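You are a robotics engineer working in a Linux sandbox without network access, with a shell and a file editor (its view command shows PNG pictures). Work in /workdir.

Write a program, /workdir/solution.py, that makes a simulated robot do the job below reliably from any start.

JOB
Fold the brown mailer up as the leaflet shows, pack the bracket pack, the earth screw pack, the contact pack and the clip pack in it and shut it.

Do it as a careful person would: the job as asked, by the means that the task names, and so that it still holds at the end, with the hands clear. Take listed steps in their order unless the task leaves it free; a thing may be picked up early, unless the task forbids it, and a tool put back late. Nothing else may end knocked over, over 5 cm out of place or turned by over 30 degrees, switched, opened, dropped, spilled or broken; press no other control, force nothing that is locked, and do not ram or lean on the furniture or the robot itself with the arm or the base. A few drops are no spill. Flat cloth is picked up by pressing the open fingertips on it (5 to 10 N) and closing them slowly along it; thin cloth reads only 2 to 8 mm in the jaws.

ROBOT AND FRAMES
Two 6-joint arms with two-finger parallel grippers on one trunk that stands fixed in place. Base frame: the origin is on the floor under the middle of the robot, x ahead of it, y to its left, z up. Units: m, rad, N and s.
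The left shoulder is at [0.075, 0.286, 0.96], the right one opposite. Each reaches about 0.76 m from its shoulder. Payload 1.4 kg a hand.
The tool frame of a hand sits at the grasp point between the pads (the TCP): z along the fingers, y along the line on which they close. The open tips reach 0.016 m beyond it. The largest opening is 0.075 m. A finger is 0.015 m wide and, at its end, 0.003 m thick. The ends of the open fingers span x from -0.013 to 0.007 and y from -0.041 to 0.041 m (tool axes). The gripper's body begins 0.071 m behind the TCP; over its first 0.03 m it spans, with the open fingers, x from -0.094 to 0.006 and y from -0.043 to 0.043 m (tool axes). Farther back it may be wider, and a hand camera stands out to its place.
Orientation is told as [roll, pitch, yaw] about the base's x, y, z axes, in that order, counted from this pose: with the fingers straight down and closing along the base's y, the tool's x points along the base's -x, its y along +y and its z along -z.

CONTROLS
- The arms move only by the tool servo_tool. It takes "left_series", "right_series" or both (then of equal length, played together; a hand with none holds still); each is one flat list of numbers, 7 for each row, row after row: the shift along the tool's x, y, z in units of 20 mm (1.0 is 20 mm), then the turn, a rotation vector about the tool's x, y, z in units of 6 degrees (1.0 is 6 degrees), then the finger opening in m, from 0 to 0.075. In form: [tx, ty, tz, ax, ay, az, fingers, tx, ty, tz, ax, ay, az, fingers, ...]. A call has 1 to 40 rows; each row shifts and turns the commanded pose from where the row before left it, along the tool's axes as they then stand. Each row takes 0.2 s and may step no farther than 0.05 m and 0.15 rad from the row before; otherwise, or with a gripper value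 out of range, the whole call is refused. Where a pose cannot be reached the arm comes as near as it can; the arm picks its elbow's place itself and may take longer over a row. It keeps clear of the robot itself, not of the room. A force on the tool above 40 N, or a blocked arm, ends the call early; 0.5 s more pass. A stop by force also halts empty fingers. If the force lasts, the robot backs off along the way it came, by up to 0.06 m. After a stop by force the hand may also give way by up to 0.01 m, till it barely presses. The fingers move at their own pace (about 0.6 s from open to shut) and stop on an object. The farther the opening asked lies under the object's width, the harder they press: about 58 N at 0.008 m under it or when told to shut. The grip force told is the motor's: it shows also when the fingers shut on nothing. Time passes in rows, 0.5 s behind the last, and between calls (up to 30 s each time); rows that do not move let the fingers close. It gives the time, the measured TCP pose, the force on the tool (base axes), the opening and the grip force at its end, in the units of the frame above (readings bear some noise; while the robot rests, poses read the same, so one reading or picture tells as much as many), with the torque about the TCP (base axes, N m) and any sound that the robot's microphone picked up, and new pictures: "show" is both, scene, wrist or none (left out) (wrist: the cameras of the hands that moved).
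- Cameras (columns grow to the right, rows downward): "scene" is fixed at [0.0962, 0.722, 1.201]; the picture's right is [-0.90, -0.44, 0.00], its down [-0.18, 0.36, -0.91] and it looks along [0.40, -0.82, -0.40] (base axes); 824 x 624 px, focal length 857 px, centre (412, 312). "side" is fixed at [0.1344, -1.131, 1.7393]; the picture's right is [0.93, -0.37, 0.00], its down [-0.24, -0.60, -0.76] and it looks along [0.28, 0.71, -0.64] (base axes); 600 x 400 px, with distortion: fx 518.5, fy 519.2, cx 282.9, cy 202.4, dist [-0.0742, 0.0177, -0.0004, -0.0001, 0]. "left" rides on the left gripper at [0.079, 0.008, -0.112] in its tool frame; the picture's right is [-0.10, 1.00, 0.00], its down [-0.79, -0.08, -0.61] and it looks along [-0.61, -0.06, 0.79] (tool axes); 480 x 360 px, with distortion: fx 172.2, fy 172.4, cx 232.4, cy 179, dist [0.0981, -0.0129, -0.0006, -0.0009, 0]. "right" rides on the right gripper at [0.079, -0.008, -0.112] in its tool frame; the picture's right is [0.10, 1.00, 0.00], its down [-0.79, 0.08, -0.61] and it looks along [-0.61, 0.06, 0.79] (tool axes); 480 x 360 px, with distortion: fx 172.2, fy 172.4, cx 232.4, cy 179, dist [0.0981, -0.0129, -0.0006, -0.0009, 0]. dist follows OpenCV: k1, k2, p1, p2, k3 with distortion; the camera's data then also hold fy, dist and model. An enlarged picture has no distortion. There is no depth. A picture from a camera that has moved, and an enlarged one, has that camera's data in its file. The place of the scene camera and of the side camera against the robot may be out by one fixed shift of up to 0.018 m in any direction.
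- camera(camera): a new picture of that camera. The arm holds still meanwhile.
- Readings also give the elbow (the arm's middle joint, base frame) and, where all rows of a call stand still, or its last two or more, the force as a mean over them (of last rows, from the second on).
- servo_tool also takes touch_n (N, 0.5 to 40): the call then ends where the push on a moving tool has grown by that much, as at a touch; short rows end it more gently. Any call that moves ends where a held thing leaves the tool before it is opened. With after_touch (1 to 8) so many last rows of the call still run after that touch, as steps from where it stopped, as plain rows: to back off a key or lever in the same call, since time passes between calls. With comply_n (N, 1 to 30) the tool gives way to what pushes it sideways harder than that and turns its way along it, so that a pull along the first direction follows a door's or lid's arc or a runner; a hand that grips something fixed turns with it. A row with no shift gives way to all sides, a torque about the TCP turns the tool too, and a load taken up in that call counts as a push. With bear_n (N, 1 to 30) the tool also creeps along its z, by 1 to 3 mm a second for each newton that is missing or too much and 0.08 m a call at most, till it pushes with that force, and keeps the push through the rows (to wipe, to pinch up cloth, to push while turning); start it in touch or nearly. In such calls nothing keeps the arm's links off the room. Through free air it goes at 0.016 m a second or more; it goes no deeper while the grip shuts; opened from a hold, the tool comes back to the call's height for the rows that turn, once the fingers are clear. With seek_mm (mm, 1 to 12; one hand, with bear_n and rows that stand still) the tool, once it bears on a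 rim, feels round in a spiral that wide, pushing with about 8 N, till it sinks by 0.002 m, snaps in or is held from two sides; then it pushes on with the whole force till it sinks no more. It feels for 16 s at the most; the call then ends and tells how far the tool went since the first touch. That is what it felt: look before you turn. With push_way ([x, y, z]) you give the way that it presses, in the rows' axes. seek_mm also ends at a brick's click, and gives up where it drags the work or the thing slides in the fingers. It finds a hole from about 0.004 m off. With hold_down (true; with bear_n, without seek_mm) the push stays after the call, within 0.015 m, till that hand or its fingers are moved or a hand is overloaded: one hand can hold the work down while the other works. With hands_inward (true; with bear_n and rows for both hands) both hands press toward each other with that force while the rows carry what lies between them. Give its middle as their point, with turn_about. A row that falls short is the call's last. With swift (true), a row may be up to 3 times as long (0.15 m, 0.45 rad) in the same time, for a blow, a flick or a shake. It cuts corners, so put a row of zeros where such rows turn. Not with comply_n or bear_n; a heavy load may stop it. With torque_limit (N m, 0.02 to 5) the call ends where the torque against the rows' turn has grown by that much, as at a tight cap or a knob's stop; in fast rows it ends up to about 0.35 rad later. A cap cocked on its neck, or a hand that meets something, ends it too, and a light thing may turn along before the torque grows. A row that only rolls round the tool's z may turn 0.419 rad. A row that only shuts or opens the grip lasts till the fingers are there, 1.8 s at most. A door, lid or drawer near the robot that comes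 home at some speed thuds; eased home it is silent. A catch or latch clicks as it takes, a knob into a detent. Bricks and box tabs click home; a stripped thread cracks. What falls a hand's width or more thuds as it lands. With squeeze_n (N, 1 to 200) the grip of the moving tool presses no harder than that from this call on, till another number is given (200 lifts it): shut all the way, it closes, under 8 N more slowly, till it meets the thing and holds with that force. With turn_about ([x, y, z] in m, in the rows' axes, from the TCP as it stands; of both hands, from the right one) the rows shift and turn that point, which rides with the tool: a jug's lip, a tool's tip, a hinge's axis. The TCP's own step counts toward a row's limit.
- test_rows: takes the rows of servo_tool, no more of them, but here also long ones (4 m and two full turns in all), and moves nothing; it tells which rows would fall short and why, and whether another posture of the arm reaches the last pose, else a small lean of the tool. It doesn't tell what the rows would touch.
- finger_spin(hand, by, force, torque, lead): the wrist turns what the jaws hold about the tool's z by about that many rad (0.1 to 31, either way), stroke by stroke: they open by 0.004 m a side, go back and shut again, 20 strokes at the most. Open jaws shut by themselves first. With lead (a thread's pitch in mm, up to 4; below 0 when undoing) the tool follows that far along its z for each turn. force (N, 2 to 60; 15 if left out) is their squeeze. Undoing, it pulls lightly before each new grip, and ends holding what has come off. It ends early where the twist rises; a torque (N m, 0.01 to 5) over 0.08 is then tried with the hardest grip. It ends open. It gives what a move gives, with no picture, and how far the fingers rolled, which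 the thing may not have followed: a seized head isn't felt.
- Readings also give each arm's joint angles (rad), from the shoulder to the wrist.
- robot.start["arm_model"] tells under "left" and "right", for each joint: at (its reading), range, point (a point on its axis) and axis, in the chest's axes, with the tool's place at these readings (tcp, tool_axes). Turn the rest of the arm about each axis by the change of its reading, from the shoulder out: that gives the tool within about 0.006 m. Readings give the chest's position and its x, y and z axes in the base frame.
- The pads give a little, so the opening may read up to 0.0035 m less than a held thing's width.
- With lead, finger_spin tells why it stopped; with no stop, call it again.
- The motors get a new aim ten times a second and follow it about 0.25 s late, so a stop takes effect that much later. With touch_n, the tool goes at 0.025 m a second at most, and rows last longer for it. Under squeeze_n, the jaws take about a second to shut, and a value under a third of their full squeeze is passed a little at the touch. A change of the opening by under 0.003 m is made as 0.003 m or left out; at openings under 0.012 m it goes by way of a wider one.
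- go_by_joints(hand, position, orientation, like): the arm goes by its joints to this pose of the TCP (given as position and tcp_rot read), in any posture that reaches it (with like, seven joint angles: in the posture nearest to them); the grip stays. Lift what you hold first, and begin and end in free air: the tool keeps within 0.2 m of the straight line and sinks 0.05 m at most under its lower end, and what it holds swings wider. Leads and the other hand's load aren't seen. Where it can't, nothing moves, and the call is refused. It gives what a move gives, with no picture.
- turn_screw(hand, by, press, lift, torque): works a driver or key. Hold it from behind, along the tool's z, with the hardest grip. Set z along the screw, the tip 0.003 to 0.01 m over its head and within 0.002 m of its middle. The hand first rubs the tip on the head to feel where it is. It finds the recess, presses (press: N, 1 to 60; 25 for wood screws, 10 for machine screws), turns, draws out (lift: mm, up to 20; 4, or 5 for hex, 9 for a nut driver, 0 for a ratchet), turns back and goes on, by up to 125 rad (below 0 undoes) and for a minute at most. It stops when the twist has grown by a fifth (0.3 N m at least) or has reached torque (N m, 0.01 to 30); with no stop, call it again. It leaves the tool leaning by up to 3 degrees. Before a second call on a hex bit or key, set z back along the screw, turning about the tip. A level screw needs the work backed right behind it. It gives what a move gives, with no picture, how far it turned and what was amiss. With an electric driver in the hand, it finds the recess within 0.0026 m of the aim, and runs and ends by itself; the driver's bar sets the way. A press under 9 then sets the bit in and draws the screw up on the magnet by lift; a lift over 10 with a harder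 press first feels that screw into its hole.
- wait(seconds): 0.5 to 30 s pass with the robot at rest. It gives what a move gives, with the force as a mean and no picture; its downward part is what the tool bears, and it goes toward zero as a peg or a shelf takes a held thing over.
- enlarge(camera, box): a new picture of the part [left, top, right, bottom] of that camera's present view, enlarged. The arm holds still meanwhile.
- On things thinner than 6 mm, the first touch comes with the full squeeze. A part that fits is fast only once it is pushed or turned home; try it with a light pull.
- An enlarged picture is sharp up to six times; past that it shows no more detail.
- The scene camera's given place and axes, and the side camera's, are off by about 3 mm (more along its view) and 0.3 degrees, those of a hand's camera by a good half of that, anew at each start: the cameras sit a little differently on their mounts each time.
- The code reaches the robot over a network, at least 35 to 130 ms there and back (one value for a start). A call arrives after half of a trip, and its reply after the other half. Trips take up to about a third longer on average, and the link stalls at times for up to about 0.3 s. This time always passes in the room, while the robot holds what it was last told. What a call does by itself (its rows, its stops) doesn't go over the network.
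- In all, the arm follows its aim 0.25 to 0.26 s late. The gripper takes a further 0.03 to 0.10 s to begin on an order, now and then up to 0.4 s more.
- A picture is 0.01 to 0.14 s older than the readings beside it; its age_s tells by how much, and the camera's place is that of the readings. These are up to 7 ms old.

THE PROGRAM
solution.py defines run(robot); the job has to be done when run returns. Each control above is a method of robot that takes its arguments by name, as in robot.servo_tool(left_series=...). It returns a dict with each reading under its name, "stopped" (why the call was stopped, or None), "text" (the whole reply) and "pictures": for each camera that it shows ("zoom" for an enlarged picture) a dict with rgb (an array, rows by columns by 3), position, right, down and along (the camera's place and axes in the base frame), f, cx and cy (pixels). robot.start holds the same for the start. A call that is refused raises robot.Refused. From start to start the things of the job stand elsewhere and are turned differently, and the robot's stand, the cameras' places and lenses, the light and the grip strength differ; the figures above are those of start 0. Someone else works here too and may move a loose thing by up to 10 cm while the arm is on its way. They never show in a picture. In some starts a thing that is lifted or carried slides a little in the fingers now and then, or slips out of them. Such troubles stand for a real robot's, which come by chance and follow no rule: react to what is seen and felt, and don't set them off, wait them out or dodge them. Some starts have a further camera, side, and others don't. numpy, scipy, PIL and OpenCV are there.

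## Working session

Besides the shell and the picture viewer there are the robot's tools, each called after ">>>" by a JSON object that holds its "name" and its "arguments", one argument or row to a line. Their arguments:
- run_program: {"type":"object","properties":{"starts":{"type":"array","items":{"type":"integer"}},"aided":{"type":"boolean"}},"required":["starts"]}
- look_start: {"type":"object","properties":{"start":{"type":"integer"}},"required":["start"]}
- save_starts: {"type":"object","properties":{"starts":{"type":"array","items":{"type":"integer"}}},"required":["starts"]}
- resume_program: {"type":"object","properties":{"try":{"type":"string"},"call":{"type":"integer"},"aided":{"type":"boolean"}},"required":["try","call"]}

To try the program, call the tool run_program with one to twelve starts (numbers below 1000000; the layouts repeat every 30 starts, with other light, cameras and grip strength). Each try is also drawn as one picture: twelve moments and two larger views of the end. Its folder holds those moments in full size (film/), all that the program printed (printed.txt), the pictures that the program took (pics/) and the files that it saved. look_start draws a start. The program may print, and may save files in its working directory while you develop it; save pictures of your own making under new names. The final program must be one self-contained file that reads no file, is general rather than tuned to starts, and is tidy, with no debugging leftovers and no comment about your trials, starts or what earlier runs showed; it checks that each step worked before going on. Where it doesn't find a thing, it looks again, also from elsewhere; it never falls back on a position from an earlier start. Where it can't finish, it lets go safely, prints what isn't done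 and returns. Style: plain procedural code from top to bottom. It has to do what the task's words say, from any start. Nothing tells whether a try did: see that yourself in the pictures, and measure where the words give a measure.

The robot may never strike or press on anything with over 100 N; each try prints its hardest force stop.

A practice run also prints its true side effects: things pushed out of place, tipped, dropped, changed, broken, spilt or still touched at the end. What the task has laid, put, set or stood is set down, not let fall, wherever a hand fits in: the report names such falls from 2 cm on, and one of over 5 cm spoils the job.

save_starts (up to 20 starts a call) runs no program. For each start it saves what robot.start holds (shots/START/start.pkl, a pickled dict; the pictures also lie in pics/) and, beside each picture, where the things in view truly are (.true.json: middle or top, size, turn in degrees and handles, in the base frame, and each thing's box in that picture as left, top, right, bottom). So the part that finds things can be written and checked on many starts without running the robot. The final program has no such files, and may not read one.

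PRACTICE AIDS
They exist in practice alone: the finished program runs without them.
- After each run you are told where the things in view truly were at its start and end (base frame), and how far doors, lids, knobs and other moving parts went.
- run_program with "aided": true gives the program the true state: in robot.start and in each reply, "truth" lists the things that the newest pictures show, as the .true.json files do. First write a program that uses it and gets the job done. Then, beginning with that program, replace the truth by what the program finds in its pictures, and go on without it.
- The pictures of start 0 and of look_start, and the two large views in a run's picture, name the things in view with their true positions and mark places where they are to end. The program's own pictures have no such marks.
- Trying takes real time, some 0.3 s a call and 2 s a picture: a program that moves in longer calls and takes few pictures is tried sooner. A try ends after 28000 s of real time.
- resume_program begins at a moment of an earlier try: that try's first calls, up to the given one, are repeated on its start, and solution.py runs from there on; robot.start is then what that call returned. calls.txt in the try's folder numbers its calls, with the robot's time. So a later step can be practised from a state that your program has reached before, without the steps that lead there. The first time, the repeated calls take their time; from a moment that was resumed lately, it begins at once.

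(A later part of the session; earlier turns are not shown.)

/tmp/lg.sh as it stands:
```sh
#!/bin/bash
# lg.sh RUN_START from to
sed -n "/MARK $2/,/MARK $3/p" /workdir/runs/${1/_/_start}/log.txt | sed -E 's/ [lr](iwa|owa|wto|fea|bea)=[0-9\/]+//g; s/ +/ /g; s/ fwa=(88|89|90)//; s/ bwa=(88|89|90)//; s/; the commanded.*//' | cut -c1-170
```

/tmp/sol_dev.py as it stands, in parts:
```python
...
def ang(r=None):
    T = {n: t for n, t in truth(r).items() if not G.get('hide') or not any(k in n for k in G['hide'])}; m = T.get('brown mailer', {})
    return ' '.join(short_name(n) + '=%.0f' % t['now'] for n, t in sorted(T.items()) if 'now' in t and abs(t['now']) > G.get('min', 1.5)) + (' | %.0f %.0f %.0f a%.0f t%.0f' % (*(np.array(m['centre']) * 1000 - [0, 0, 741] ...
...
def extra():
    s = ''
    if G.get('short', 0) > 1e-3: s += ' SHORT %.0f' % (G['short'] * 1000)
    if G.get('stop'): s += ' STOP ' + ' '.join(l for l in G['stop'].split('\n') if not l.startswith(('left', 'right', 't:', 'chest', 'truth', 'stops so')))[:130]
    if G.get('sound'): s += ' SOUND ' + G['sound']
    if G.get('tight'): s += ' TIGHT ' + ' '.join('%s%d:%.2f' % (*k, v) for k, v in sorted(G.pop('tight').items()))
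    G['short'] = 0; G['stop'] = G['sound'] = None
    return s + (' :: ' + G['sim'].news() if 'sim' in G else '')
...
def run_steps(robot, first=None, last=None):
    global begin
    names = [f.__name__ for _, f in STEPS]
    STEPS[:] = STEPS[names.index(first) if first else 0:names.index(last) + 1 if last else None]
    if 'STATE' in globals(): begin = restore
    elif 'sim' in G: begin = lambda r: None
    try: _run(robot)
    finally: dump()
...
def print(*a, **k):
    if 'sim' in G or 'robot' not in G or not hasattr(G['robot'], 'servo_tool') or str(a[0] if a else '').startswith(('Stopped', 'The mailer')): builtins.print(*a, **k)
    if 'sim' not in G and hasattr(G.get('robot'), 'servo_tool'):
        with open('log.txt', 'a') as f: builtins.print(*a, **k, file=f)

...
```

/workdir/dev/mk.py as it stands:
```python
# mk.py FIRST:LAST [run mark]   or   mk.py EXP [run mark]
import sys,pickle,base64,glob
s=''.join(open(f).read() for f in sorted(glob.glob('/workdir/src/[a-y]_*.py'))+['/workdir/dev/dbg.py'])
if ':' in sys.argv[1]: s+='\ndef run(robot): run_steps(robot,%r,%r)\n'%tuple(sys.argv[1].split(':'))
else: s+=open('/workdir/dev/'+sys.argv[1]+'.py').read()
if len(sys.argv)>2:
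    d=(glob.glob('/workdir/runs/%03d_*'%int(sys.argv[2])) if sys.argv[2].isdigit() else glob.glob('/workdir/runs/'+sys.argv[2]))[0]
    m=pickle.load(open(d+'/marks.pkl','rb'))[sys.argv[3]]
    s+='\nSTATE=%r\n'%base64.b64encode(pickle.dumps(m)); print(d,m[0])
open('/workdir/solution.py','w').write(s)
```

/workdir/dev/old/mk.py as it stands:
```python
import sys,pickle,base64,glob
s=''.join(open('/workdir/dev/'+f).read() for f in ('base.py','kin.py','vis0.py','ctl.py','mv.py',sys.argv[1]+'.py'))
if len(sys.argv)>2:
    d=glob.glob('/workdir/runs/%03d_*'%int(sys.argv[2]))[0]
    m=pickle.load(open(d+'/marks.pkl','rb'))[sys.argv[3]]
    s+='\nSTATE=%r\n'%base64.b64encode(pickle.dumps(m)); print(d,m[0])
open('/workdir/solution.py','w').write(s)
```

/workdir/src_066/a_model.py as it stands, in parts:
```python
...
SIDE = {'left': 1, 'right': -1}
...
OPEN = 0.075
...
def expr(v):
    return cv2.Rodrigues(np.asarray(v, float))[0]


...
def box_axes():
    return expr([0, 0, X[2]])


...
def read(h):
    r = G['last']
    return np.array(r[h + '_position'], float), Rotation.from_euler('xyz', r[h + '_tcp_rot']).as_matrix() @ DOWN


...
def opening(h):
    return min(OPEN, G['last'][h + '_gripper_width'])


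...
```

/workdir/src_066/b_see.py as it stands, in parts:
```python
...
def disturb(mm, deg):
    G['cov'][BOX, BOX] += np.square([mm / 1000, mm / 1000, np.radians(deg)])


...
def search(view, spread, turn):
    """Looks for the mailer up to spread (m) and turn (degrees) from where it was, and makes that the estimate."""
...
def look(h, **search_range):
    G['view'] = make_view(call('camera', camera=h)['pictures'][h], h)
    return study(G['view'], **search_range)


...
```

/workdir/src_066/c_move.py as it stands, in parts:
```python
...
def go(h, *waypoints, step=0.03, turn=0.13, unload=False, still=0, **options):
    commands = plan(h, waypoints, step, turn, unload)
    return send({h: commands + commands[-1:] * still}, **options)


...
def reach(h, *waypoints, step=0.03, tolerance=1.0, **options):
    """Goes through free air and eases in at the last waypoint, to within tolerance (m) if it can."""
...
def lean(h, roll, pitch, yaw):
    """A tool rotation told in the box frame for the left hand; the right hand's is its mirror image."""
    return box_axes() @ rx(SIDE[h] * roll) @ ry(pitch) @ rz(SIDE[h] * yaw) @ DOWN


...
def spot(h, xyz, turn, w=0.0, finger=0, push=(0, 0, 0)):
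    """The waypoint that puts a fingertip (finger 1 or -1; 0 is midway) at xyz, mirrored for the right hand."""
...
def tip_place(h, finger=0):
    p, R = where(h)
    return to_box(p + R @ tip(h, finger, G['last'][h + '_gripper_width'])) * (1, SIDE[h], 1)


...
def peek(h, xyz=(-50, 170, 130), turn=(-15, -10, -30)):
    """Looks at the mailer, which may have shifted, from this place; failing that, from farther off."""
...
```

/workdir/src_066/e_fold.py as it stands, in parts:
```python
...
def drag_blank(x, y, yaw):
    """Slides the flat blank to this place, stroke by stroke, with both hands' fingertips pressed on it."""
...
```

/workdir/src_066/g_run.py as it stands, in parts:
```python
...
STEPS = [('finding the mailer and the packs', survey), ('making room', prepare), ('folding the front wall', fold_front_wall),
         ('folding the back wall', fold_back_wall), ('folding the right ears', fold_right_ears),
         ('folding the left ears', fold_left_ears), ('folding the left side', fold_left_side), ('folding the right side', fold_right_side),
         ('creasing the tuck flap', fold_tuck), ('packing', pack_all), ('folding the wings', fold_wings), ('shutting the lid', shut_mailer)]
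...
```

View /workdir/runs/066_start166/film.png

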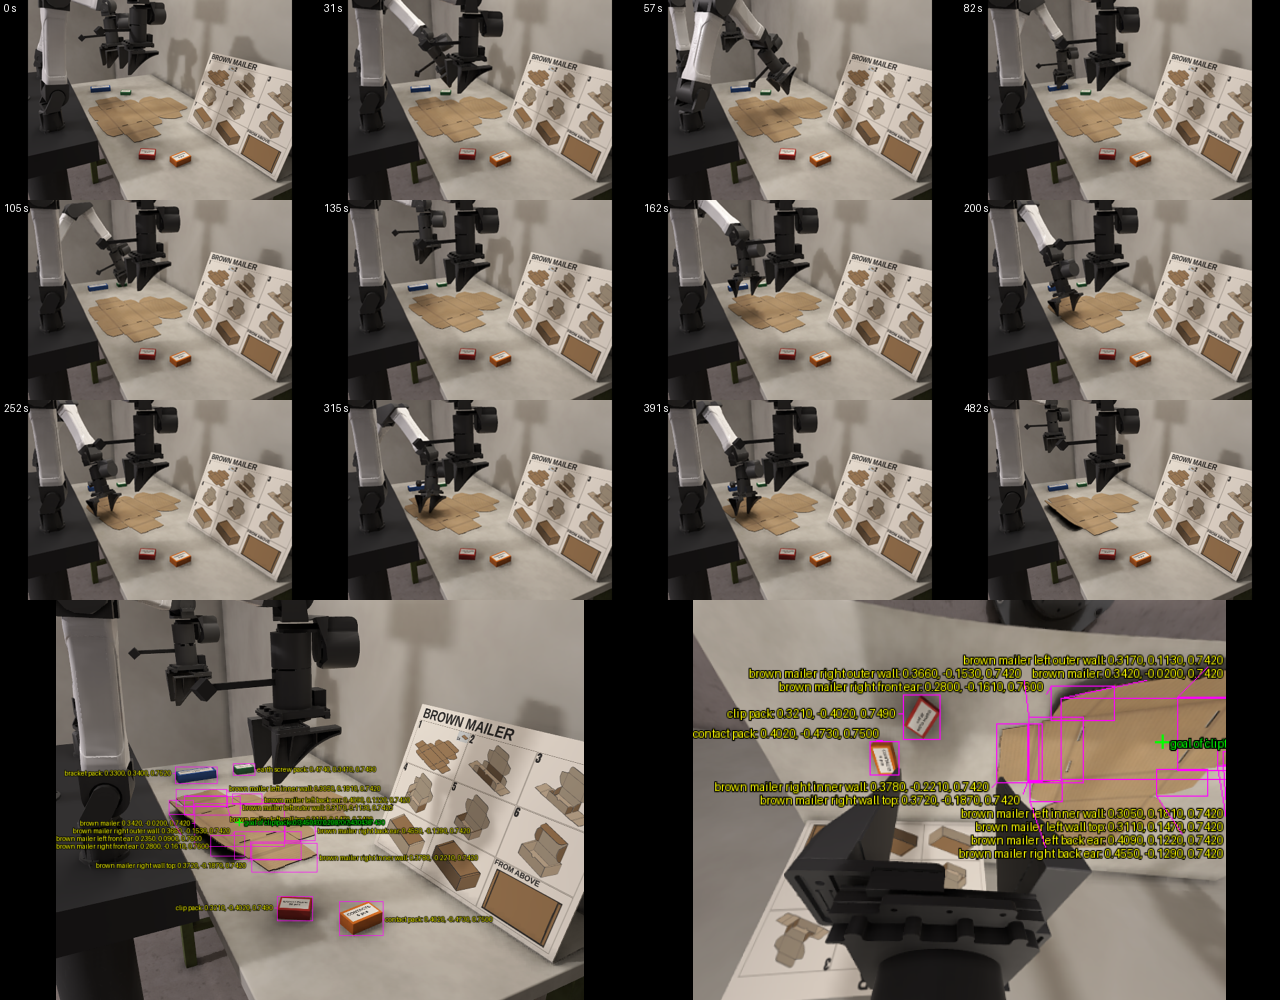

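```bash
cd /workdir; ls runs/066_start166 runs/066_start166/pics | head -70; sed -n 60,130p runs/066_start166/calls.txt | cut -c1-220
```

```text
runs/066_start166:
calls.txt
film
film.png
pics
printed.txt
solution.py

runs/066_start166/pics:
000_left.json
000_left.png
000_right.json
000_right.png
000_scene.json
000_scene.png
000_side.json
000_side.png
006_left.json
006_left.png
009_left.json
009_left.png
011_left.json
011_left.png
014_left.json
014_left.png
016_left.json
016_left.png
019_left.json
019_left.png
025_right.json
025_right.png
028_right.json
028_right.png
030_right.json
030_right.png
033_right.json
033_right.png
035_right.json
035_right.png
038_right.json
038_right.png
042_left.json
042_left.png
044_left.json
044_left.png
060_left.json
060_left.png
080_left.json
080_left.png
084_left.json
084_left.png
093_left.json
093_left.png
098_left.json
098_left.png
111_left.json
111_left.png
113_left.json
113_left.png
130_left.json
130_left.png
132_left.json
132_left.png
148_left.json
148_left.png
151_left.json
151_left.png
165_left.json
165_left.png
167_left.json
60 110.8 s servo_tool
61 112.2 s servo_tool
62 115.8 s servo_tool
63 115.9 s camera
64 118.5 s servo_tool
65 121.3 s servo_tool
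66 121.3 s camera
67 123.0 s servo_tool
68 124.2 s servo_tool
69 127.9 s servo_tool
70 130.1 s servo_tool
71 132.4 s servo_tool
72 135.2 s servo_tool
73 135.3 s camera
74 138.6 s servo_tool
75 140.1 s servo_tool
76 144.7 s servo_tool
77 144.8 s camera
78 146.7 s servo_tool
79 147.9 s servo_tool
80 149.3 s servo_tool
81 151.3 s servo_tool
82 152.7 s servo_tool
83 156.3 s wait
84 158.7 s servo_tool
85 160.3 s servo_tool
86 162.1 s servo_tool
87 165.0 s servo_tool
88 165.1 s camera
89 168.3 s servo_tool
90 168.4 s camera
91 170.2 s servo_tool
92 171.2 s servo_tool
93 172.2 s servo_tool
94 173.7 s servo_tool
95 175.2 s servo_tool
96 177.2 s servo_tool
97 179.1 s servo_tool
98 180.5 s servo_tool
99 184.1 s wait
100 186.5 s servo_tool
101 188.3 s servo_tool
102 190.1 s servo_tool
103 192.9 s servo_tool
104 193.0 s camera
105 196.3 s servo_tool
106 196.4 s camera
107 198.2 s servo_tool
108 199.3 s servo_tool
109 200.3 s servo_tool
110 201.7 s servo_tool
111 203.2 s servo_tool
112 205.3 s servo_tool
113 206.7 s servo_tool
114 208.1 s servo_tool
115 211.7 s wait
116 214.1 s servo_tool
117 216.0 s servo_tool
118 217.9 s servo_tool
119 220.7 s servo_tool
120 220.8 s camera
121 224.0 s servo_tool
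122 224.1 s camera
123 225.9 s servo_tool
124 226.9 s servo_tool
125 228.3 s servo_tool
126 229.7 s servo_tool
127 231.7 s servo_tool
128 233.1 s servo_tool
129 234.5 s servo_tool
130 238.1 s wait
```

```bash
cd /workdir; python dev/mk.py :fold_front_wall; for r in runs/060_start* runs/058_start* runs/063_start135; do echo $r $(sed -n '/MARK prepare/,/MARK fold_front_wall/p' $r/log.txt | grep '^MARK' | sed -E 's/MARK (prepare|front|fold_front_wall) [0-9]+ t=[0-9]+ //; s/ [lr][a-z]+=-?[0-9]+//g; s/ a(-?[0-9]+) t[0-9]+/;/; s/ -?[0-9]+ -?[0-9]+;/;/' | tr '\n' ' '); done
```

```text
runs/060_start46 | 373; fwa=22 | 371; fwa=38 | 378; fwa=72 | 378; fwa=77 | 380; fwa=77 | 380;
runs/060_start47 | 376; | 375; | 371; fwa=22 | 370; fwa=36 | 374; fwa=75 | 373; fwa=78 | 375; fwa=82 | 378; fwa=82 | 378;
runs/060_start48 | 408; fwa=22 | 406; fwa=36 | 409; fwa=74 | 408; fwa=79 | 408; fwa=79 | 408;
runs/060_start49 | 374; | 371; fwa=4 | 372; fwa=25 | 371; fwa=43 | 371; fwa=73 | 370; fwa=80 | 370; fwa=80 | 370;
runs/060_start51 | 406; fwa=22 | 405; fwa=37 | 406; fwa=74 | 406; fwa=77 | 406; fwa=81 | 405; fwa=81 | 405;
runs/060_start53 | 375; fwa=21 | 372; fwa=24 | 376; fwa=39 | 378; fwa=76 | 378; fwa=80 | 379; fwa=80 | 379;
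runs/060_start54 | 412; fwa=22 | 411; fwa=38 | 412; fwa=77 | 412; fwa=77 | 412;
runs/060_start55 | 406; fwa=22 | 405; fwa=37 | 406; fwa=74 | 406; fwa=79 | 406; fwa=79 | 406;
runs/060_start56 | 367; fwa=20 | 365; fwa=28 | 368; fwa=39 | 372; fwa=77 | 372; fwa=78 | 373; fwa=80 | 374; fwa=80 | 374;
runs/060_start57 | 377; fwa=22 | 374; fwa=43 | 375; fwa=77 | 374; fwa=80 | 373; fwa=80 | 373;
runs/060_start59 | 454; fwa=22 | 452; fwa=35 | 455; fwa=75 | 457; fwa=77 | 456; fwa=77 | 456;
runs/060_start65 | 408; fwa=22 | 406; fwa=34 | 409; fwa=76 | 409; fwa=81 | 409; fwa=81 | 409;
runs/058_start15 | 374; | 371; | 370; | 367; fwa=23 | 365; fwa=38 | 367; fwa=77 | 366; fwa=82 | 366; fwa=82 | 366;
runs/058_start22 | 455; fwa=7 | 453; fwa=24 | 454; fwa=38 | 458; fwa=74 | 458; fwa=81 | 458; fwa=81 | 458;
runs/058_start28 | 402; fwa=5 | 400; fwa=24 | 401; fwa=74 | 401; fwa=81 | 400; fwa=81 | 400;
runs/058_start31 | 409; fwa=22 | 407; fwa=38 | 408; fwa=74 | 408; fwa=61 | 413; fwa=81 | 412; fwa=81 | 412;
runs/058_start35 | 404; fwa=22 | 402; fwa=37 | 404; fwa=75 | 404; fwa=76 | 404; fwa=79 | 407; fwa=79 | 407;
runs/058_start36 | 377; | 375; fwa=22 | 373; fwa=37 | 375; fwa=75 | 375; fwa=80 | 374; fwa=80 | 374;
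runs/058_start37 | 408; fwa=21 | 406; fwa=36 | 407; fwa=74 | 407; fwa=80 | 408; fwa=80 | 408;
runs/058_start38 | 405; fwa=21 | 402; fwa=33 | 406; fwa=70 | 406; fwa=75 | 407; fwa=78 | 408; fwa=79 | 413; fwa=79 | 413;
runs/058_start40 | 454; fwa=22 | 452; fwa=37 | 455; fwa=77 | 455; fwa=78 | 456; fwa=81 | 456; fwa=81 | 456;
runs/058_start42 | 459; fwa=5 | 456; fwa=24 | 458; fwa=38 | 460; fwa=76 | 460; fwa=76 | 460; fwa=81 | 460; fwa=81 | 460;
runs/058_start43 | 376; | 375; fwa=8 | 374; fwa=27 | 376; fwa=74 | 375; fwa=78 | 376; fwa=81 | 376; fwa=81 | 376;
runs/058_start44 | 371; fwa=21 | 370; fwa=36 | 373; fwa=74 | 372; fwa=79 | 371; fwa=79 | 371;
runs/063_start135 | 371; | 367; | 365; | 362; fwa=22 | 360; fwa=37 | 362; fwa=74 | 362; fwa=80 | 361; fwa=80 | 361;
```

>>> {"name": "run_program", "arguments": {
  "starts": [166],
  "aided": true
}}

```text
start 166: the program ran to its end; ended at 382 s after 209 calls; force stops 0; side effects: none; picture: runs/067_start166/film.png
truly, at the start (base frame, m): brown mailer middle [0.348, -0.068, 0.741], turned -85.0 degrees; bracket pack middle [0.337, 0.306, 0.752], turned -11.0 degrees; brown mailer inside top [0.352, -0.068, 0.743], turned -85.0 degrees; earth screw pack middle [0.449, 0.192, 0.749], turned 153.0 degrees; contact pack middle [0.402, -0.473, 0.75], turned 7.0 degrees; clip pack middle [0.321, -0.402, 0.749], turned -31.0 degrees; brown mailer left outer wall middle [0.338, 0.067, 0.741], turned to 0.0 degrees (shut 90.0, open 0.0); brown mailer left wall top middle [0.335, 0.101, 0.741], turned to 0.0 degrees (shut 90.0, open 0.0); brown mailer left inner wall middle [0.332, 0.136, 0.741], turned to 0.0 degrees (shut 90.0, open 0.0); brown mailer left front ear middle [0.247, 0.052, 0.741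], turned to -0.0 degrees (shut 90.0, open 0.0); brown mailer left back ear middle [0.43, 0.066, 0.741], turned to 0.0 degrees (shut 90.0, open 0.0); brown mailer front wall middle [0.256, -0.075, 0.741], turned to 0.0 degrees (shut 90.0, open 0.0); brown mailer right wall top middle [0.362, -0.237, 0.741], turned to 0.0 degrees (shut 90.0, open 0.0); brown mailer right outer wall middle [0.359, -0.202, 0.741], turned to 0.0 degrees (shut 90.0, open 0.0); brown mailer right inner wall middle [0.365, -0.271, 0.741], turned to 0.0 degrees (shut 90.0, open 0.0); brown mailer right front ear middle [0.267, -0.202, 0.741], turned to -0.0 degrees (shut 90.0, open 0.0)
truly, at the end (base frame, m): brown mailer middle [0.371, -0.014, 0.742], turned -77.0 degrees; bracket pack middle [0.33, 0.342, 0.752], turned 1.0 degrees; brown mailer inside top [0.375, -0.013, 0.743], turned -77.0 degrees; earth screw pack middle [0.474, 0.343, 0.749], turned -180.0 degrees; contact pack middle [0.402, -0.473, 0.75], turned 7.0 degrees; clip pack middle [0.321, -0.402, 0.749], turned -31.0 degrees; brown mailer left front ear middle [0.278, 0.095, 0.771], turned to -0.2 degrees (shut 90.0, open 0.0); brown mailer left outer wall middle [0.34, 0.118, 0.742], turned to 0.0 degrees (shut 90.0, open 0.0); brown mailer left wall top middle [0.332, 0.152, 0.742], turned to -0.0 degrees (shut 90.0, open 0.0); brown mailer front wall middle [0.307, -0.029, 0.772], turned to 81.7 degrees (shut 90.0, open 0.0); brown mailer left inner wall middle [0.324, 0.185, 0.742], turned to 0.0 degrees (shut 90.0, open 0.0); brown mailer left back ear middle [0.431, 0.131, 0.742], turned to 0.0 degrees (shut 90.0, open 0.0); brown mailer back wall middle [0.462, 0.008, 0.742], turned to -0.0 degrees (shut 90.0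, open 0.0); brown mailer right front ear middle [0.337, -0.153, 0.771], turned to -0.2 degrees (shut 90.0, open 0.0); brown mailer left lid wing middle [0.525, 0.141, 0.742], turned to 0.0 degrees (shut 90.0, open 0.0); brown mailer right outer wall middle [0.403, -0.145, 0.742], turned to 0.0 degrees (shut 90.0, open 0.0)
truly, parts that move: brown mailer left outer wall turns from 90 (shut) to 0 (open) degrees: 0 at the start, 0 to 0.1 on the way, 0 at the end; brown mailer left wall top turns from 90 (shut) to 0 (open) degrees: 0 at the start, 0 to 0 on the way, -0 at the end; brown mailer left inner wall turns from 90 (shut) to 0 (open) degrees: 0 at the start, 0 to 0 on the way, 0 at the end; brown mailer left front ear turns from 90 (shut) to 0 (open) degrees: -0 at the start, -7.8 to -0 on the way, -0.2 at the end; brown mailer left back ear turns from 90 (shut) to 0 (open) degrees: 0 at the start, 0 to 0 on the way, 0 at the end; brown mailer front wall turns from 90 (shut) to 0 (open) degrees: 0 at the start, 0 to 138.6 on the way, 81.7 at the end; brown mailer right wall top turns from 90 (shut) to 0 (open) degrees: 0 at the start, -0.1 to 0 on the way, -0.1 at the end; brown mailer right outer wall turns from 90 (shut) to 0 (open) degrees: 0 at the start, 0 to 0.2 on the way, 0 at the end
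The mailer is folded, packed and shut.
```

```bash
cd /workdir; /tmp/lg.sh 067_166 prepare fold_front_wall | cut -c1-150 | head -120; for r in 058_15 060_47; do echo == $r; /tmp/lg.sh $r prepare fold_front_wall | head -32; done
```

```text
MARK prepare 77 t=142 | 376 -11 1 a13 t0
 look#18 l OK 0.94 6 moved [ 1. 1.5 -0.9] err [ 0. -1. -0.] 
above l [-52.9 -1. 12. ] e [ 1 -1 0] w75.1 | 376 -11 1 a13 t0 
squeeze l [-65.4 -5.8 6.6] e [-2 -5 3] w53.4 | 372 -12 1 a13 t0 
6 l [-63. -5.3 5.8] e [-9 -5 2] w51.0 fwa=8 | 372 -12 1 a13 t0 
15 l [-61.7 -6.1 6.2] e [-6 -6 1] w43.5 | 372 -12 1 a13 t0 
open l [-59.8 -6.4 6.9] e [-5 -6 3] w72.8 | 374 -12 1 a13 t0 
done l [-57. 1.7 88.1] e [-3 1 -3] w73.1 | 375 -11 1 a13 t0 
 look#19 l OK 0.82 3 moved [-0.1 0.1 1.4] err [ 2. -2. 0.] fwa=1/0
MARK front 92 t=170 | 375 -11 1 a13 t0
 look#20 l OK 0.92 6 moved [ 1.2 1.2 -1.2] err [ 1. -3. -0.] 
above l [-54. 1.9 13.5] e [0 2 0] w73.1 | 375 -11 1 a13 t0 
squeeze l [-65.5 1.6 6.1] e [-3 2 3] w55.4 | 371 -12 1 a13 t0 
6 l [-63.3 0.6 5.9] e [-7 0 2] w47.3 | 371 -12 1 a13 t0 
open l [-60.1 0. 6.9] e [-6 0 3] w74.5 | 373 -12 1 a13 t0 
done l [-54.8 1.8 89.1] e [-2 2 -2] w74.8 | 373 -12 1 a13 t0 
 look#21 l OK 0.84 1 moved [ 0.4 -0.9 1.2] err [ 3. -1. 0.] fwa=1/0
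MARK front 105 t=194 | 373 -12 1 a13 t0
 look#22 l OK 0.93 7 moved [ 1.8 1.2 -1.2] err [ 2. -2. -0.] 
above l [-52. 0.3 13.4] e [1 0 0] w74.8 | 373 -12 1 a13 t0 
squeeze l [-64. 2.8 4.8] e [-2 3 2] w57.1 | 370 -13 1 a13 t0 
6 l [-62.1 2. 5.5] e [-6 2 2] w50.3 | 370 -13 1 a13 t0 
15 l [-61.1 1.9 6. ] e [-5 1 1] w43.2 | 370 -13 1 a13 t0 
open l [-61.6 1. 6.7] e [-7 1 3] w72.8 | 370 -13 1 a13 t0 
done l [-56.6 -0.3 90.1] e [-3 0 -1] w73.1 | 370 -13 1 a13 t0 
 look#23 l OK 0.87 4 moved [ 1.4 -1. 1.5] err [ 3. -2. -0.] fwa=4/0
MARK front 120 t=221 | 370 -13 1 a13 t0
 look#24 l OK 0.93 5 moved [ 1.6 1.2 -1. ] err [ 2. -3. -0.] 
above l [-53.9 1.6 16.1] e [0 1 0] w73.1 | 370 -13 1 a13 t0 
squeeze l [-60.3 4.8 5.3] e [-3 5 2] w66.0 | 368 -14 1 a13 t0 
7 l [-58.9 4.4 5.6] e [-6 4 2] w65.6 fwa=10 | 368 -14 0 a13 t0 
16 l [-57.1 3.8 6.3] e [-5 3 2] w65.3 fwa=20 | 368 -14 0 a13 t0 
25 l [-56.6 3.7 5.9] e [-1 3 1] w57.8 fwa=6 | 368 -14 1 a13 t0 
34 l [-56.2 3.5 5.3] e [-1 2 -1] w49.6 fwa=6 | 368 -14 1 a13 t0 
open l [-57.3 3.7 6.6] e [-3 3 2] w74.5 fwa=6 | 368 -14 1 a13 t0 
done l [-53.3 0.2 91.4] e [0 0 0] w74.8 fwa=6 | 368 -14 1 a13 t0 
 look#25 l OK 0.85 2 moved [ 1.6 -1.3 1.1] err [ 2. -2. -0.] fwa=17/6
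MARK front 136 t=250 fwa=6 | 368 -14 1 a13 t0
 look#26 l OK 0.87 4 moved [ 0.7 1.3 -0.8] err [ 2. -2. -0.] fwa=15/6
above l [-51.6 -1.2 30.2] e [ 0 -1 0] w74.8 fwa=6 | 368 -14 1 a13 t0 
squeeze l [-54.7 3.7 6.2] e [-1 4 2] w68.7 fwa=6 | 368 -14 1 a13 t0 
9 l [-53.4 3.5 5.9] e [-3 3 2] w68.3 fwa=17 | 368 -14 0 a13 t0 
18 l [-51.8 3.2 6.2] e [-2 3 2] w67.7 fwa=28 | 368 -14 0 a13 t0 
27 l [-51.2 2.8 6.3] e [-1 2 2] w66.6 fwa=38 | 368 -14 0 a13 t0 
36 l [-55.6 3. 5.8] e [-3 2 0] w61.2 fwa=47 | 368 -14 0 a13 t0 
44 l [-57.9 3.1 4.6] e [-7 2 0] w59.2 fwa=53 | 368 -14 0 a13 t0 
44 l [-58. 3.1 4.6] e [-7 2 1] w59.2 fwa=53 | 368 -14 0 a13 t0 
open l [-57.2 3.9 5.8] e [-5 4 1] w73.4 fwa=27 | 369 -14 0 a13 t0 
done l [-51.4 -1. 91.7] e [ 0 -1 0] w74.1 fwa=27 | 369 -14 1 a13 t0 
 look#27 l OK 0.81 1 moved [-1.4 -1.1 0.1] err [ 2. -1. -0.] fwa=29/27
MARK front 154 t=283 fwa=27 | 369 -14 1 a13 t0
 look#28 l OK 0.93 5 moved [ 1.3 1.1 -0.6] err [ 1. -2. -0.] 
above l [-45.1 0.4 43.1] e [1 1 0] w74.1 fwa=27 | 369 -14 1 a13 t0 
squeeze l [-48.6 5.7 5.4] e [1 6 1] w67.0 fwa=28 | 369 -14 0 a13 t0 
11 l [-47.4 5.1 5.9] e [-1 4 2] w64.9 fwa=40 | 369 -14 0 a13 t0 
20 l [-46.5 5. 5.6] e [0 4 1] w62.6 fwa=52 | 369 -14 0 a13 t0 
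29 l [-48.1 4.8 5.3] e [-1 4 0] w58.5 fwa=62 | 369 -14 0 a13 t0 
38 l [-51.3 5.3 4.9] e [-4 4 0] w54.4 fwa=71 | 370 -14 1 a13 t0 
44 l [-53.1 5.3 4. ] e [-6 4 0] w52.4 fwa=74 | 371 -13 1 a13 t0 
44 l [-53.2 5.3 4.1] e [-7 4 0] w52.4 fwa=75 | 371 -13 1 a13 t0 
open l [-53.6 5.6 5.1] e [-6 4 1] w74.1 fwa=42 | 372 -13 1 a13 t0 
done l [-46.4 -1.4 90.3] e [ 0 -2 -1] w74.5 fwa=41 | 372 -13 1 a13 t0 
 look#29 l OK 0.84 2 moved [-4.3 -0.7 0.5] err [ 2. -2. -0.] fwa=42/41
MARK front 172 t=314 fwa=41 | 372 -13 1 a13 t0
 look#30 l OK 0.95 6 moved [ 1.3 0.5 -0.6] err [ 1. -3. -0.] 
above l [-38.4 1.5 51.4] e [ 0 1 -1] w74.5 fwa=41 | 372 -13 1 a13 t0 
squeeze l [-41.5 3.7 5.7] e [3 4 1] w59.8 fwa=50 | 372 -13 0 a13 t0 
12 l [-40.3 3.1 5.6] e [0 2 1] w53.0 fwa=67 | 372 -13 0 a13 t0 
21 l [-38.7 3.5 5.3] e [1 3 0] w46.6 fwa=82 | 372 -13 0 a13 t0 
30 l [-38.4 3.1 4.6] e [ 1 3 -1] w40.1 fwa=96 | 372 -13 0 a13 t0 
39 l [-38.1 3. 3.9] e [ 2 2 -3] w32.6 fwa=110 | 372 -13 0 a13 t0 
40 l [-38.4 3. 4.1] e [ 2 3 -3] w23.1 fwa=119 | 372 -13 0 a13 t0 
40 l [-39. 2.9 4.1] e [ 1 3 -3] w15.0 fwa=127 | 372 -13 0 a13 t0 
40 l [-39.3 2.5 3.9] e [-1 2 -1] w12.2 fwa=132 | 372 -13 0 a13 t0 
open l [-39.6 3.4 5.6] e [-1 3 1] w74.5 fwa=76 | 372 -13 0 a13 t0 
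done l [-36.5 -2.3 92.4] e [ 1 -2 1] w75.1 fwa=76 | 372 -13 1 a13 t0 
 look#31 l OK 0.84 2 moved [-1. -0.6 0.6] err [ 1. -2. -0.] fwa=76/76
MARK front 192 t=350 fwa=76 | 372 -13 1 a13 t0
 look#32 l OK 0.91 2 moved [ 0.5 -0.1 -0.4] err [ 1. -2. -0.] 
above l [-15.7 0.3 73.3] e [-1 0 0] w75.1 fwa=76 | 372 -13 1 a13 t0 
squeeze l [-20. 4.2 5.5] e [2 4 1] w59.2 fwa=76 | 371 -14 0 a13 t0 
12 l [-18.9 3.7 5.4] e [-1 3 0] w51.3 fwa=91 | 371 -14 0 a13 t0 
21 l [-17.9 3.8 5.1] e [0 3 0] w44.2 fwa=105 | 371 -14 0 a13 t0 
30 l [-16.7 3.3 4.4] e [ 0 3 -2] w37.1 fwa=118 | 371 -14 0 a13 t0 
39 l [-17. 3.1 3.6] e [ 0 2 -3] w28.6 fwa=134 | 371 -14 0 a13 t0 
40 l [-19.1 2.7 3.6] e [-3 2 -2] w24.1 fwa=138 lfea=-7 rfea=-7 | 371 -14 0 a13 t0 TIGHT l4:0.15
open l [-20.5 3.5 5.3] e [-4 3 1] w73.8 fwa=84 | 371 -14 0 a13 t0 TIGHT l4:0.14
done l [-15.1 -1.7 92. ] e [ 0 -2 1] w74.5 fwa=82 | 371 -14 1 a13 t0 
 look#33 l OK 0.83 3 moved [0.5 0.3 0.2] err [ 1. -2. -0.] fwa=81/82
MARK front 209 t=382 fwa=82 | 371 -14 1 a13 t0
MARK fold_front_wall 209 t=382 fwa=82 | 371 -14 1 a13 t0
== 058_15
MARK prepare 82 t=151 | 374 -2 1 a13 t0
 look#19 l OK 0.95 9 moved [ 1.2 1.4 -1.2] err [-3. 3. 0.] 
above l [-54.8 -1.5 12. ] e [1 0 0] w74.6 | 374 -2 1 a13 t0 
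squeeze l [-64.8 3.1 3.6] e [-5 2 1] w59.3 | 371 -2 1 a13 t0 
6 l [-63.5 3.3 3.3] e [-7 3 0] w51.2 | 370 -2 1 a13 t0 
15 l [-61.6 3.2 3.2] e [-6 3 -1] w44.2 | 370 -2 1 a13 t0 
open l [-60. 2.4 5.5] e [-6 2 2] w74.1 | 371 -2 1 a13 t0 
done l [-53.2 0.2 90.1] e [ 0 0 -1] w74.6 | 371 -2 1 a13 t0 
 look#20 l OK 0.96 1 moved [ 0.9 -0.5 1. ] err [-1. 3. 0.] fwa=-0/0
MARK front 97 t=178 | 371 -2 1 a13 t0
 look#21 l OK 0.91 5 moved [ 1.3 0.8 -0.7] err [-2. 2. 0.] 
above l [-51.8 -0.4 12.7] e [ 1 -1 1] w74.6 | 371 -2 1 a13 t0 
squeeze l [-67.8 2.8 3.7] e [-6 3 1] w56.9 | 368 -3 1 a13 t0 
6 l [-66. 2.9 3.6] e [-9 2 0] w48.4 | 368 -3 1 a13 t0 
open l [-61.6 1.7 5.5] e [-7 2 2] w73.6 | 369 -3 1 a13 t0 
done l [-55.3 0.5 89.8] e [-2 1 -1] w73.8 | 370 -2 1 a13 t0 
 look#22 l OK 0.97 1 moved [-0.4 -1.1 0.8] err [-1. 3. 0.] fwa=1/0
MARK front 110 t=201 | 370 -2 1 a13 t0
 look#23 l OK 0.94 4 moved [ 1.4 1.1 -0.6] err [-2. 3. 0.] 
above l [-52.4 -0.4 14.2] e [1 0 1] w73.8 | 370 -2 1 a13 t0 
squeeze l [-62.6 4.3 3.6] e [-3 4 1] w61.9 | 367 -3 1 a12 t0 
6 l [-61.2 3.7 3.5] e [-5 3 0] w54.1 | 367 -3 1 a12 t0 
15 l [-59.3 3.7 3.5] e [-4 3 -1] w47.1 | 367 -3 1 a12 t0 
open l [-58.5 2.7 5.5] e [-5 2 2] w74.4 | 367 -3 1 a12 t0 
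done l [-52.7 -0.3 89.4] e [ 0 -1 -2] w74.6 | 367 -3 1 a12 t0 
 look#24 l OK 0.95 1 moved [ 1.8 -1.1 0.7] err [-2. 3. 1.] fwa=1/0
MARK front 124 t=226 | 367 -3 1 a12 t0
 look#25 l OK 0.94 3 moved [ 0.9 0.9 -0.7] err [-3. 3. 1.] 
above l [-53. 1. 13.] e [0 1 0] w74.6 | 367 -3 1 a12 t0 
squeeze l [-62.1 5.3 3.2] e [-5 5 0] w67.3 | 364 -4 1 a12 t0 
6 l [-60.9 4.8 3.5] e [-8 4 1] w66.8 fwa=10 | 364 -4 0 a12 t0 
15 l [-58.5 4.4 3.6] e [-6 3 0] w66.3 fwa=20 | 364 -4 0 a12 t0 
== 060_47
MARK prepare 73 t=143 | 376 -16 1 a9 t0
 look#18 l OK 0.94 4 moved [ 0.2 1.4 -0.7] err [-9. 5. 1.] 
above l [-53.8 0. 12.5] e [0 1 0] w74.2 | 376 -16 1 a9 t0 SHORT 8 TIGHT r3:0.34 r4:0.09
squeeze l [-67.2 4.5 1.8] e [-6 4 -1] w57.8 | 374 -17 1 a9 t0 
6 l [-64.7 3.8 2.6] e [-11 2 -1] w55.8 fwa=9 | 374 -17 1 a9 t0 
15 l [-63.4 3.4 3. ] e [-8 3 -2] w48.8 | 373 -17 1 a9 t0 
open l [-61.5 2.7 5.4] e [-7 2 2] w73.3 | 374 -17 1 a9 t0 
done l [-56.2 -0.9 89.3] e [-2 -1 -2] w73.6 | 375 -17 1 a9 t0 
 look#19 l OK 0.96 4 moved [-0.5 -0.4 1. ] err [-8. 6. 1.] fwa=3/0
MARK front 87 t=169 | 375 -17 1 a9 t0
 look#20 l OK 0.93 2 moved [ 0.8 0.7 -0.4] err [-8. 6. 1.] 
above l [-52.6 0.2 17. ] e [1 0 1] w73.6 | 375 -17 1 a9 t0 
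squeeze l [-63.7 3. 3.1] e [-4 3 0] w62.4 | 371 -17 1 a9 t0 
7 l [-62. 3.3 3.1] e [-6 3 -1] w55.1 | 371 -17 1 a9 t0 
16 l [-60.1 3.2 3.2] e [-4 2 -2] w47.9 | 371 -17 1 a9 t0 
open l [-58.8 2.5 5.9] e [-4 2 2] w72.9 | 371 -17 1 a9 t0 
done l [-54.7 0.3 88.9] e [-1 0 -2] w73.3 | 371 -17 1 a9 t0 
 look#21 l OK 0.94 2 moved [ 2.9 -0.8 0.4] err [-8. 6. 1.] fwa=2/0
MARK front 101 t=194 | 371 -17 1 a9 t0
 look#22 l OK 0.93 2 moved [ 0.9 0.8 -0.4] err [-8. 5. 1.] 
above l [-52.8 1.4 14.8] e [1 1 1] w73.3 | 371 -17 1 a9 t0 
squeeze l [-63.2 6.3 2.4] e [-6 6 0] w66.7 | 369 -18 1 a9 t0 
6 l [-61.5 6.3 2.6] e [-9 5 -1] w66.0 fwa=9 | 369 -18 0 a9 t0 
15 l [-59.3 6. 3. ] e [-7 5 -1] w65.7 fwa=19 | 369 -18 0 a9 t0 
24 l [-57.3 5.5 2.7] e [-5 4 -1] w65.0 fwa=28 | 369 -18 0 a9 t0 
33 l [-61.8 6.3 2.4] e [-7 5 -3] w59.4 fwa=36 | 370 -17 1 a9 t0 
42 l [-60.7 6.8 2.2] e [-8 5 -2] w58.7 fwa=45 | 370 -17 1 a9 t0 
44 l [-60.9 6.9 2. ] e [-8 5 -2] w58.7 fwa=47 | 370 -17 1 a9 t0 
44 l [-60.8 6.9 2. ] e [-8 5 -2] w58.7 fwa=47 | 370 -17 1 a9 t0 
open l [-61.3 6. 4.5] e [-7 5 0] w73.3 fwa=23 | 370 -17 1 a9 t0 
done l [-54.8 -0.2 89.9] e [-1 0 -2] w73.9 fwa=22 | 370 -18 1 a9 t0 
 look#23 l OK 0.96 2 moved [ 0.9 -0.9 -0.1] err [-9. 7. 1.] fwa=25/22
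```

```bash
cd /workdir; cat > /tmp/pf.py <<'E'
import glob,re,sys
for f in sorted(glob.glob('/workdir/runs/*/log.txt')):
    if f.split('/')[3][:3]<sys.argv[1]: continue
    t=open(f).read()
    if 'MARK prepare' not in t: continue
    t=t[t.index('MARK prepare'):]; t=t[:t.index('MARK fold_front_wall')] if 'MARK fold_front_wall' in t else t
    for blk in t.split('MARK front')[:-1]:
        L=blk.split('\n'); ab=[i for i,l in enumerate(L) if l.startswith('above')]
        if not ab: continue
        i=ab[0]; fw=lambda l: int((re.search(r'fwa=(-?\d+)',l) or [0,0])[1])
        if fw(L[i])>3: continue
        err=re.search(r'err (\[.*?\])',L[i-1]); g=lambda l: re.sub(r' +',' ',re.search(r'\[.*?\] e \[.*?\] w[\d.]+',l)[0])
        print(f.split('/')[3][:12].ljust(12),L[i].split('|')[1][:18].ljust(18),'err',re.sub(' +',' ',err[1]).ljust(14),re.search(r'\[.*?\]',L[i])[0].ljust(20),g(L[i+1]).ljust(40),L[i+1].split('|')[1][:4],[fw(l) for l in L[i+2:] if re.match(r'\d',l)][:7],'->',fw([l for l in L if l.startswith('done')][0]) if any(l.startswith('done') for l in L) else None)
E
python /tmp/pf.py 058; grep -h ' front 0' runs/067_start166/log.txt runs/063_start135/log.txt runs/060_start47/log.txt
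```

```text
058_start15   374 -2 1 a13 t0   err [-3. 3. 0.]    [-54.8  -1.5  12. ]  [-64.8 3.1 3.6] e [-5 2 1] w59.3          371 [0, 0] -> 0
058_start15   371 -2 1 a13 t0   err [-2. 2. 0.]    [-51.8  -0.4  12.7]  [-67.8 2.8 3.7] e [-6 3 1] w56.9          368 [0] -> 0
058_start15   370 -2 1 a13 t0   err [-2. 3. 0.]    [-52.4  -0.4  14.2]  [-62.6 4.3 3.6] e [-3 4 1] w61.9          367 [0, 0] -> 0
058_start15   367 -3 1 a12 t0   err [-3. 3. 1.]    [-53.   1.  13.]     [-62.1 5.3 3.2] e [-5 5 0] w67.3          364 [10, 20, 30, 37, 46, 48, 48] -> 23
058_start22   455 11 1 a16 t0   err [-2. 3. -0.]   [-52.5  64.1  13.9]  [-62. 70.3 3.2] e [-6 6 0] w67.6          452 [9, 19, 7] -> 7
058_start28   402 21 1 a13 t0   err [ 3. 1. -1.]   [-53.3  40.8  12.3]  [-63.2 46.6 2.6] e [-5 5 0] w64.8         399 [9, 19, 4, 4] -> 5
058_start31   409 1 1 a15 t0  T err [ 9. -2. -0.]  [-54.5  60.1  13.2]  [-60. 66.6 2.8] e [-3 6 -1] w66.4         406 [9, 19, 28, 36, 45, 47, 47] -> 22
058_start35   404 11 1 a14 t0   err [-3. -0. 0.]   [-54.2  35.4  11.6]  [-64.6 41.9 2.5] e [-6 7 0] w64.0         401 [9, 18, 27, 36, 44, 46, 46] -> 22
058_start36   377 -8 1 a14 t0   err [-5. 0. -0.]   [-55.8  -1.8  11.8]  [-64.7 2.1 4. ] e [-4 1 1] w57.6          374 [0] -> 0
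058_start36   375 -8 1 a14 t0   err [-3. -0. -0.]  [-52.1   0.7  12.7]  [-61.2 6.7 2.9] e [-4 7 0] w67.4          373 [10, 20, 28, 37, 46, 47, 47] -> 22
058_start37   408 2 1 a12 t0    err [-5. -3. -1.]  [-52.6  39.8  14.1]  [-65.5 44.9 2.8] e [-7 5 0] w63.5         405 [9, 18, 27, 36, 44, 47, 47] -> 21
058_start38   405 6 1 a14 t0    err [-6. 4. 0.]    [-53.5  32.2  12.9]  [-67.3 38.2 2.7] e [-8 6 0] w63.0         402 [9, 19, 28, 35, 44, 46, 46] -> 21
058_start40   454 2 1 a19 t0  S err [0. 3. 0.]     [-53.4  64.8  12.9]  [-63. 70.9 2.6] e [-6 6 0] w66.3          451 [9, 19, 28, 36, 45, 47, 47] -> 22
058_start42   459 26 1 a15 t0   err [ 2. -11. -1.] [-52.8  64.6  13.2]  [-63.4 69.9 3. ] e [-5 5 0] w64.3         457 [9, 19, 5, 5] -> 5
058_start43   376 1 1 a13 t0  T err [ 1. 0. -1.]   [-54.1   0.6  10.6]  [-64.3 0.8 5.4] e [-2 1 2] w55.8          372 [0] -> 0
058_start43   375 0 1 a13 t0    err [ 2. 0. -1.]   [-52.   -1.5  14.1]  [-62.3 -2. 5.5] e [ 1 -2 2] w54.8         371 [10, 20, 28] -> 8
058_start44   371 -4 1 a15 t0   err [-3. -2. -1.]  [-52.8  -0.6  12.5]  [-63.6 3.6 2.8] e [-4 4 0] w63.1          369 [9, 19, 28, 36, 44, 46, 46] -> 21
060_start46   373 -13 1 a12 t0  err [-1. 0. 0.]    [-54.2   1.4  12.6]  [-62.2 7.6 1.8] e [-4 8 -1] w65.4         370 [10, 19, 28, 36, 45, 47, 47] -> 22
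060_start47   376 -16 1 a9 t0   err [-9. 5. 1.]    [-53.8   0.   12.5]  [-67.2 4.5 1.8] e [-6 4 -1] w57.8         374 [9, 0] -> 0
060_start47   375 -17 1 a9 t0   err [-8. 6. 1.]    [-52.6   0.2  17. ]  [-63.7 3. 3.1] e [-4 3 0] w62.4           371 [0, 0] -> 0
060_start47   371 -17 1 a9 t0   err [-8. 5. 1.]    [-52.8   1.4  14.8]  [-63.2 6.3 2.4] e [-6 6 0] w66.7          369 [9, 19, 28, 36, 45, 47, 47] -> 22
060_start48   408 12 1 a15 t0   err [-6. 1. -0.]   [-54.3  37.3  11.1]  [-66.8 40.9 2.7] e [-8 5 0] w64.0         406 [9, 18, 27, 36, 45, 46, 46] -> 22
060_start49   374 8 1 a10 t0    err [ 2. -2. -0.]  [-54.5  -0.4  11.3]  [-63.5 2.4 4.7] e [-2 3 2] w57.7          370 [0] -> 0
060_start49   371 8 1 a10 t0    err [ 4. -1. -0.]  [-51.9   1.3  10.3]  [-63. 4.4 4. ] e [-4 5 1] w62.4           370 [10, 19, 4, 4] -> 4
060_start51   406 19 1 a12 t0   err [-0. -1. 0.]   [-54.3  42.1  11.8]  [-65.8 47. 2.1] e [-7 5 -1] w62.4         404 [9, 19, 27, 36, 45, 47, 47] -> 22
060_start53   375 2 1 a12 t0    err [-5. -3. 0.]   [-54.1   0.5  12.5]  [-63.3 4.8 3.6] e [-5 5 1] w65.6          371 [10, 19, 28, 36, 44, 46, 46] -> 21
060_start54   412 34 1 a12 t0   err [-1. -8. -2.]  [-54.7  50.2   9.9]  [-62.5 53.8 4.8] e [-4 4 2] w64.2         410 [10, 20, 28, 36, 45, 47, 47] -> 22
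060_start55   406 25 1 a12 t0   err [ 8. -1. 0.]   [-53.7  57.1  12.3]  [-64.8 60.5 3.3] e [-6 4 0] w62.7         404 [10, 19, 27, 36, 44, 46, 46] -> 22
060_start56   367 -21 0 a8 t0   err [1. 2. 1.]     [-53.4  -1.6  13.5]  [-63.6 3.3 4.1] e [-5 4 1] w64.9          365 [9, 18, 26, 35, 44, 46, 46] -> 20
060_start57   377 -3 1 a20 t0   err [ 5. -5. -1.]  [-54.5   2.6  12.4]  [-63.3 8. 3.7] e [-4 5 1] w63.5           374 [9, 18, 28, 36, 45, 47, 47] -> 22
060_start59   454 35 1 a15 t0   err [ 2. -6. -1.]  [-53.3  65.1  12.2]  [-63.3 69.7 2.3] e [-6 5 0] w66.0         451 [10, 19, 29, 36, 45, 47, 47] -> 22
060_start65   408 11 1 a14 t0   err [-2. 1. 0.]    [-56.2  39.6  12.3]  [-59.8 46.9 4. ] e [-4 4 1] w67.6         406 [9, 19, 28, 36, 45, 47, 47] -> 22
063_start135  371 -5 1 a12 t0   err [-2. 5. 1.]    [-52.7  -1.7  12.9]  [-64.6 2.6 2. ] e [-4 3 -1] w60.3         367 [0, 0] -> 0
063_start135  367 -6 1 a12 t0   err [-1. 5. 1.]    [-52.4  -0.4  13.7]  [-65.4 4. 2.4] e [-4 4 0] w58.9           364 [0, 0] -> 0
063_start135  365 -6 1 a12 t0   err [-1. 5. 1.]    [-54.    2.3  10. ]  [-64.6 1.6 2.5] e [-4 2 0] w59.5          361 [0, 0] -> 0
063_start135  362 -7 1 a12 t0   err [-1. 6. 1.]    [-52.9  -1.2  12.3]  [-65.5 4.7 2.2] e [-7 5 -1] w64.0         359 [10, 20, 28, 37, 46, 48, 48] -> 22
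067_start166  376 -11 1 a13 t0  err [ 0. -1. -0.]  [-52.9  -1.   12. ]  [-65.4 -5.8 6.6] e [-2 -5 3] w53.4        372 [8, 0] -> 0
067_start166  375 -11 1 a13 t0  err [ 1. -3. -0.]  [-54.    1.9  13.5]  [-65.5 1.6 6.1] e [-3 2 3] w55.4          371 [0] -> 0
067_start166  373 -12 1 a13 t0  err [ 2. -2. -0.]  [-52.    0.3  13.4]  [-64. 2.8 4.8] e [-2 3 2] w57.1           370 [0, 0] -> 0
067_start166  370 -13 1 a13 t0  err [ 2. -3. -0.]  [-53.9   1.6  16.1]  [-60.3 4.8 5.3] e [-3 5 2] w66.0          368 [10, 20, 6, 6] -> 6
  front 0.208
  front 0.200
  front 0.140
  front 0.140
  front 0.148
  front 0.140
```

```bash
cd /workdir; cat > dev/e37.py <<'E'

def try_catch(h, share, first, force, y=0, roll=-17):
    crease, outward, turn, outer, gap = (-61.5, y), (-1, 0), (roll, 0, -90), -1, 7
    axis = np.cross(box_axes() @ (outward[0], SIDE[h] * outward[1], 0), (0, 0, 1))
    def rolled(deg, z, w, force=0, asked=None):
        anchor = np.subtract(crease, np.multiply(outward, gap + 1.5))
        p, R, _, push = spot(h, (*anchor, z), expr(axis * np.radians(deg)) @ lean(h, *turn), w, -outer, (0, 0, -force))
        return p, R, w if asked is None else asked, push * (1, 1, 1, share if deg < -2 else 1)
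    def tips(tag):
        print('  ', tag, 'in', tip_place(h, 1).round(1), 'out', tip_place(h, -1).round(1), 'w%.1f' % (1000 * opening(h)), ang(), extra())
    reach(h, rolled(first, 60, OPEN), rolled(first, 22, OPEN)); look(h)
    reach(h, rolled(first, 11, OPEN), step=0.01, tolerance=0.002)
    print('VAR', share, first, force); tips('above')
    go(h, rolled(first, 3, OPEN), step=0.003); tips('touch')
    go(h, rolled(first, 3, OPEN, force - 4)); tips('press')
    go(h, rolled(first, 3, 0.072, force, 0.045), still=5, squeeze_n=16); tips('squeeze')
    w = opening(h)
    go(h, rolled(3, 3, w - 0.002, 22, w - 0.008), turn=0.05, step=0.006); tips('roll')
    w = opening(h)
    go(h, rolled(0, 3, w, 12), rolled(0, 3, OPEN, 10), squeeze_n=200)
    go(h, rolled(6, 3, OPEN, 10), rolled(6, 3, OPEN), rolled(6, 30, OPEN))
    reach(h, rolled(6, 90, OPEN)); disturb(3, 1)
    peek(h, (-50, 110, 130), (-10, 0, -80))

def experiment():
    for rep in range(2):
        for v in ((0.7, -3, 20), (0.4, -3, 20), (0.4, -5, 20), (0.1, -5, 20), (0.7, -6, 20))[::1 - 2 * rep]:
            try_catch('left', *v)
        if not rep: drag_blank(0.378, 0, 14)
def run(robot):
    STEPS[2:] = [('x', experiment)]; run_steps(robot)
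E
python dev/mk.py e37
```

```text
(no output)
```

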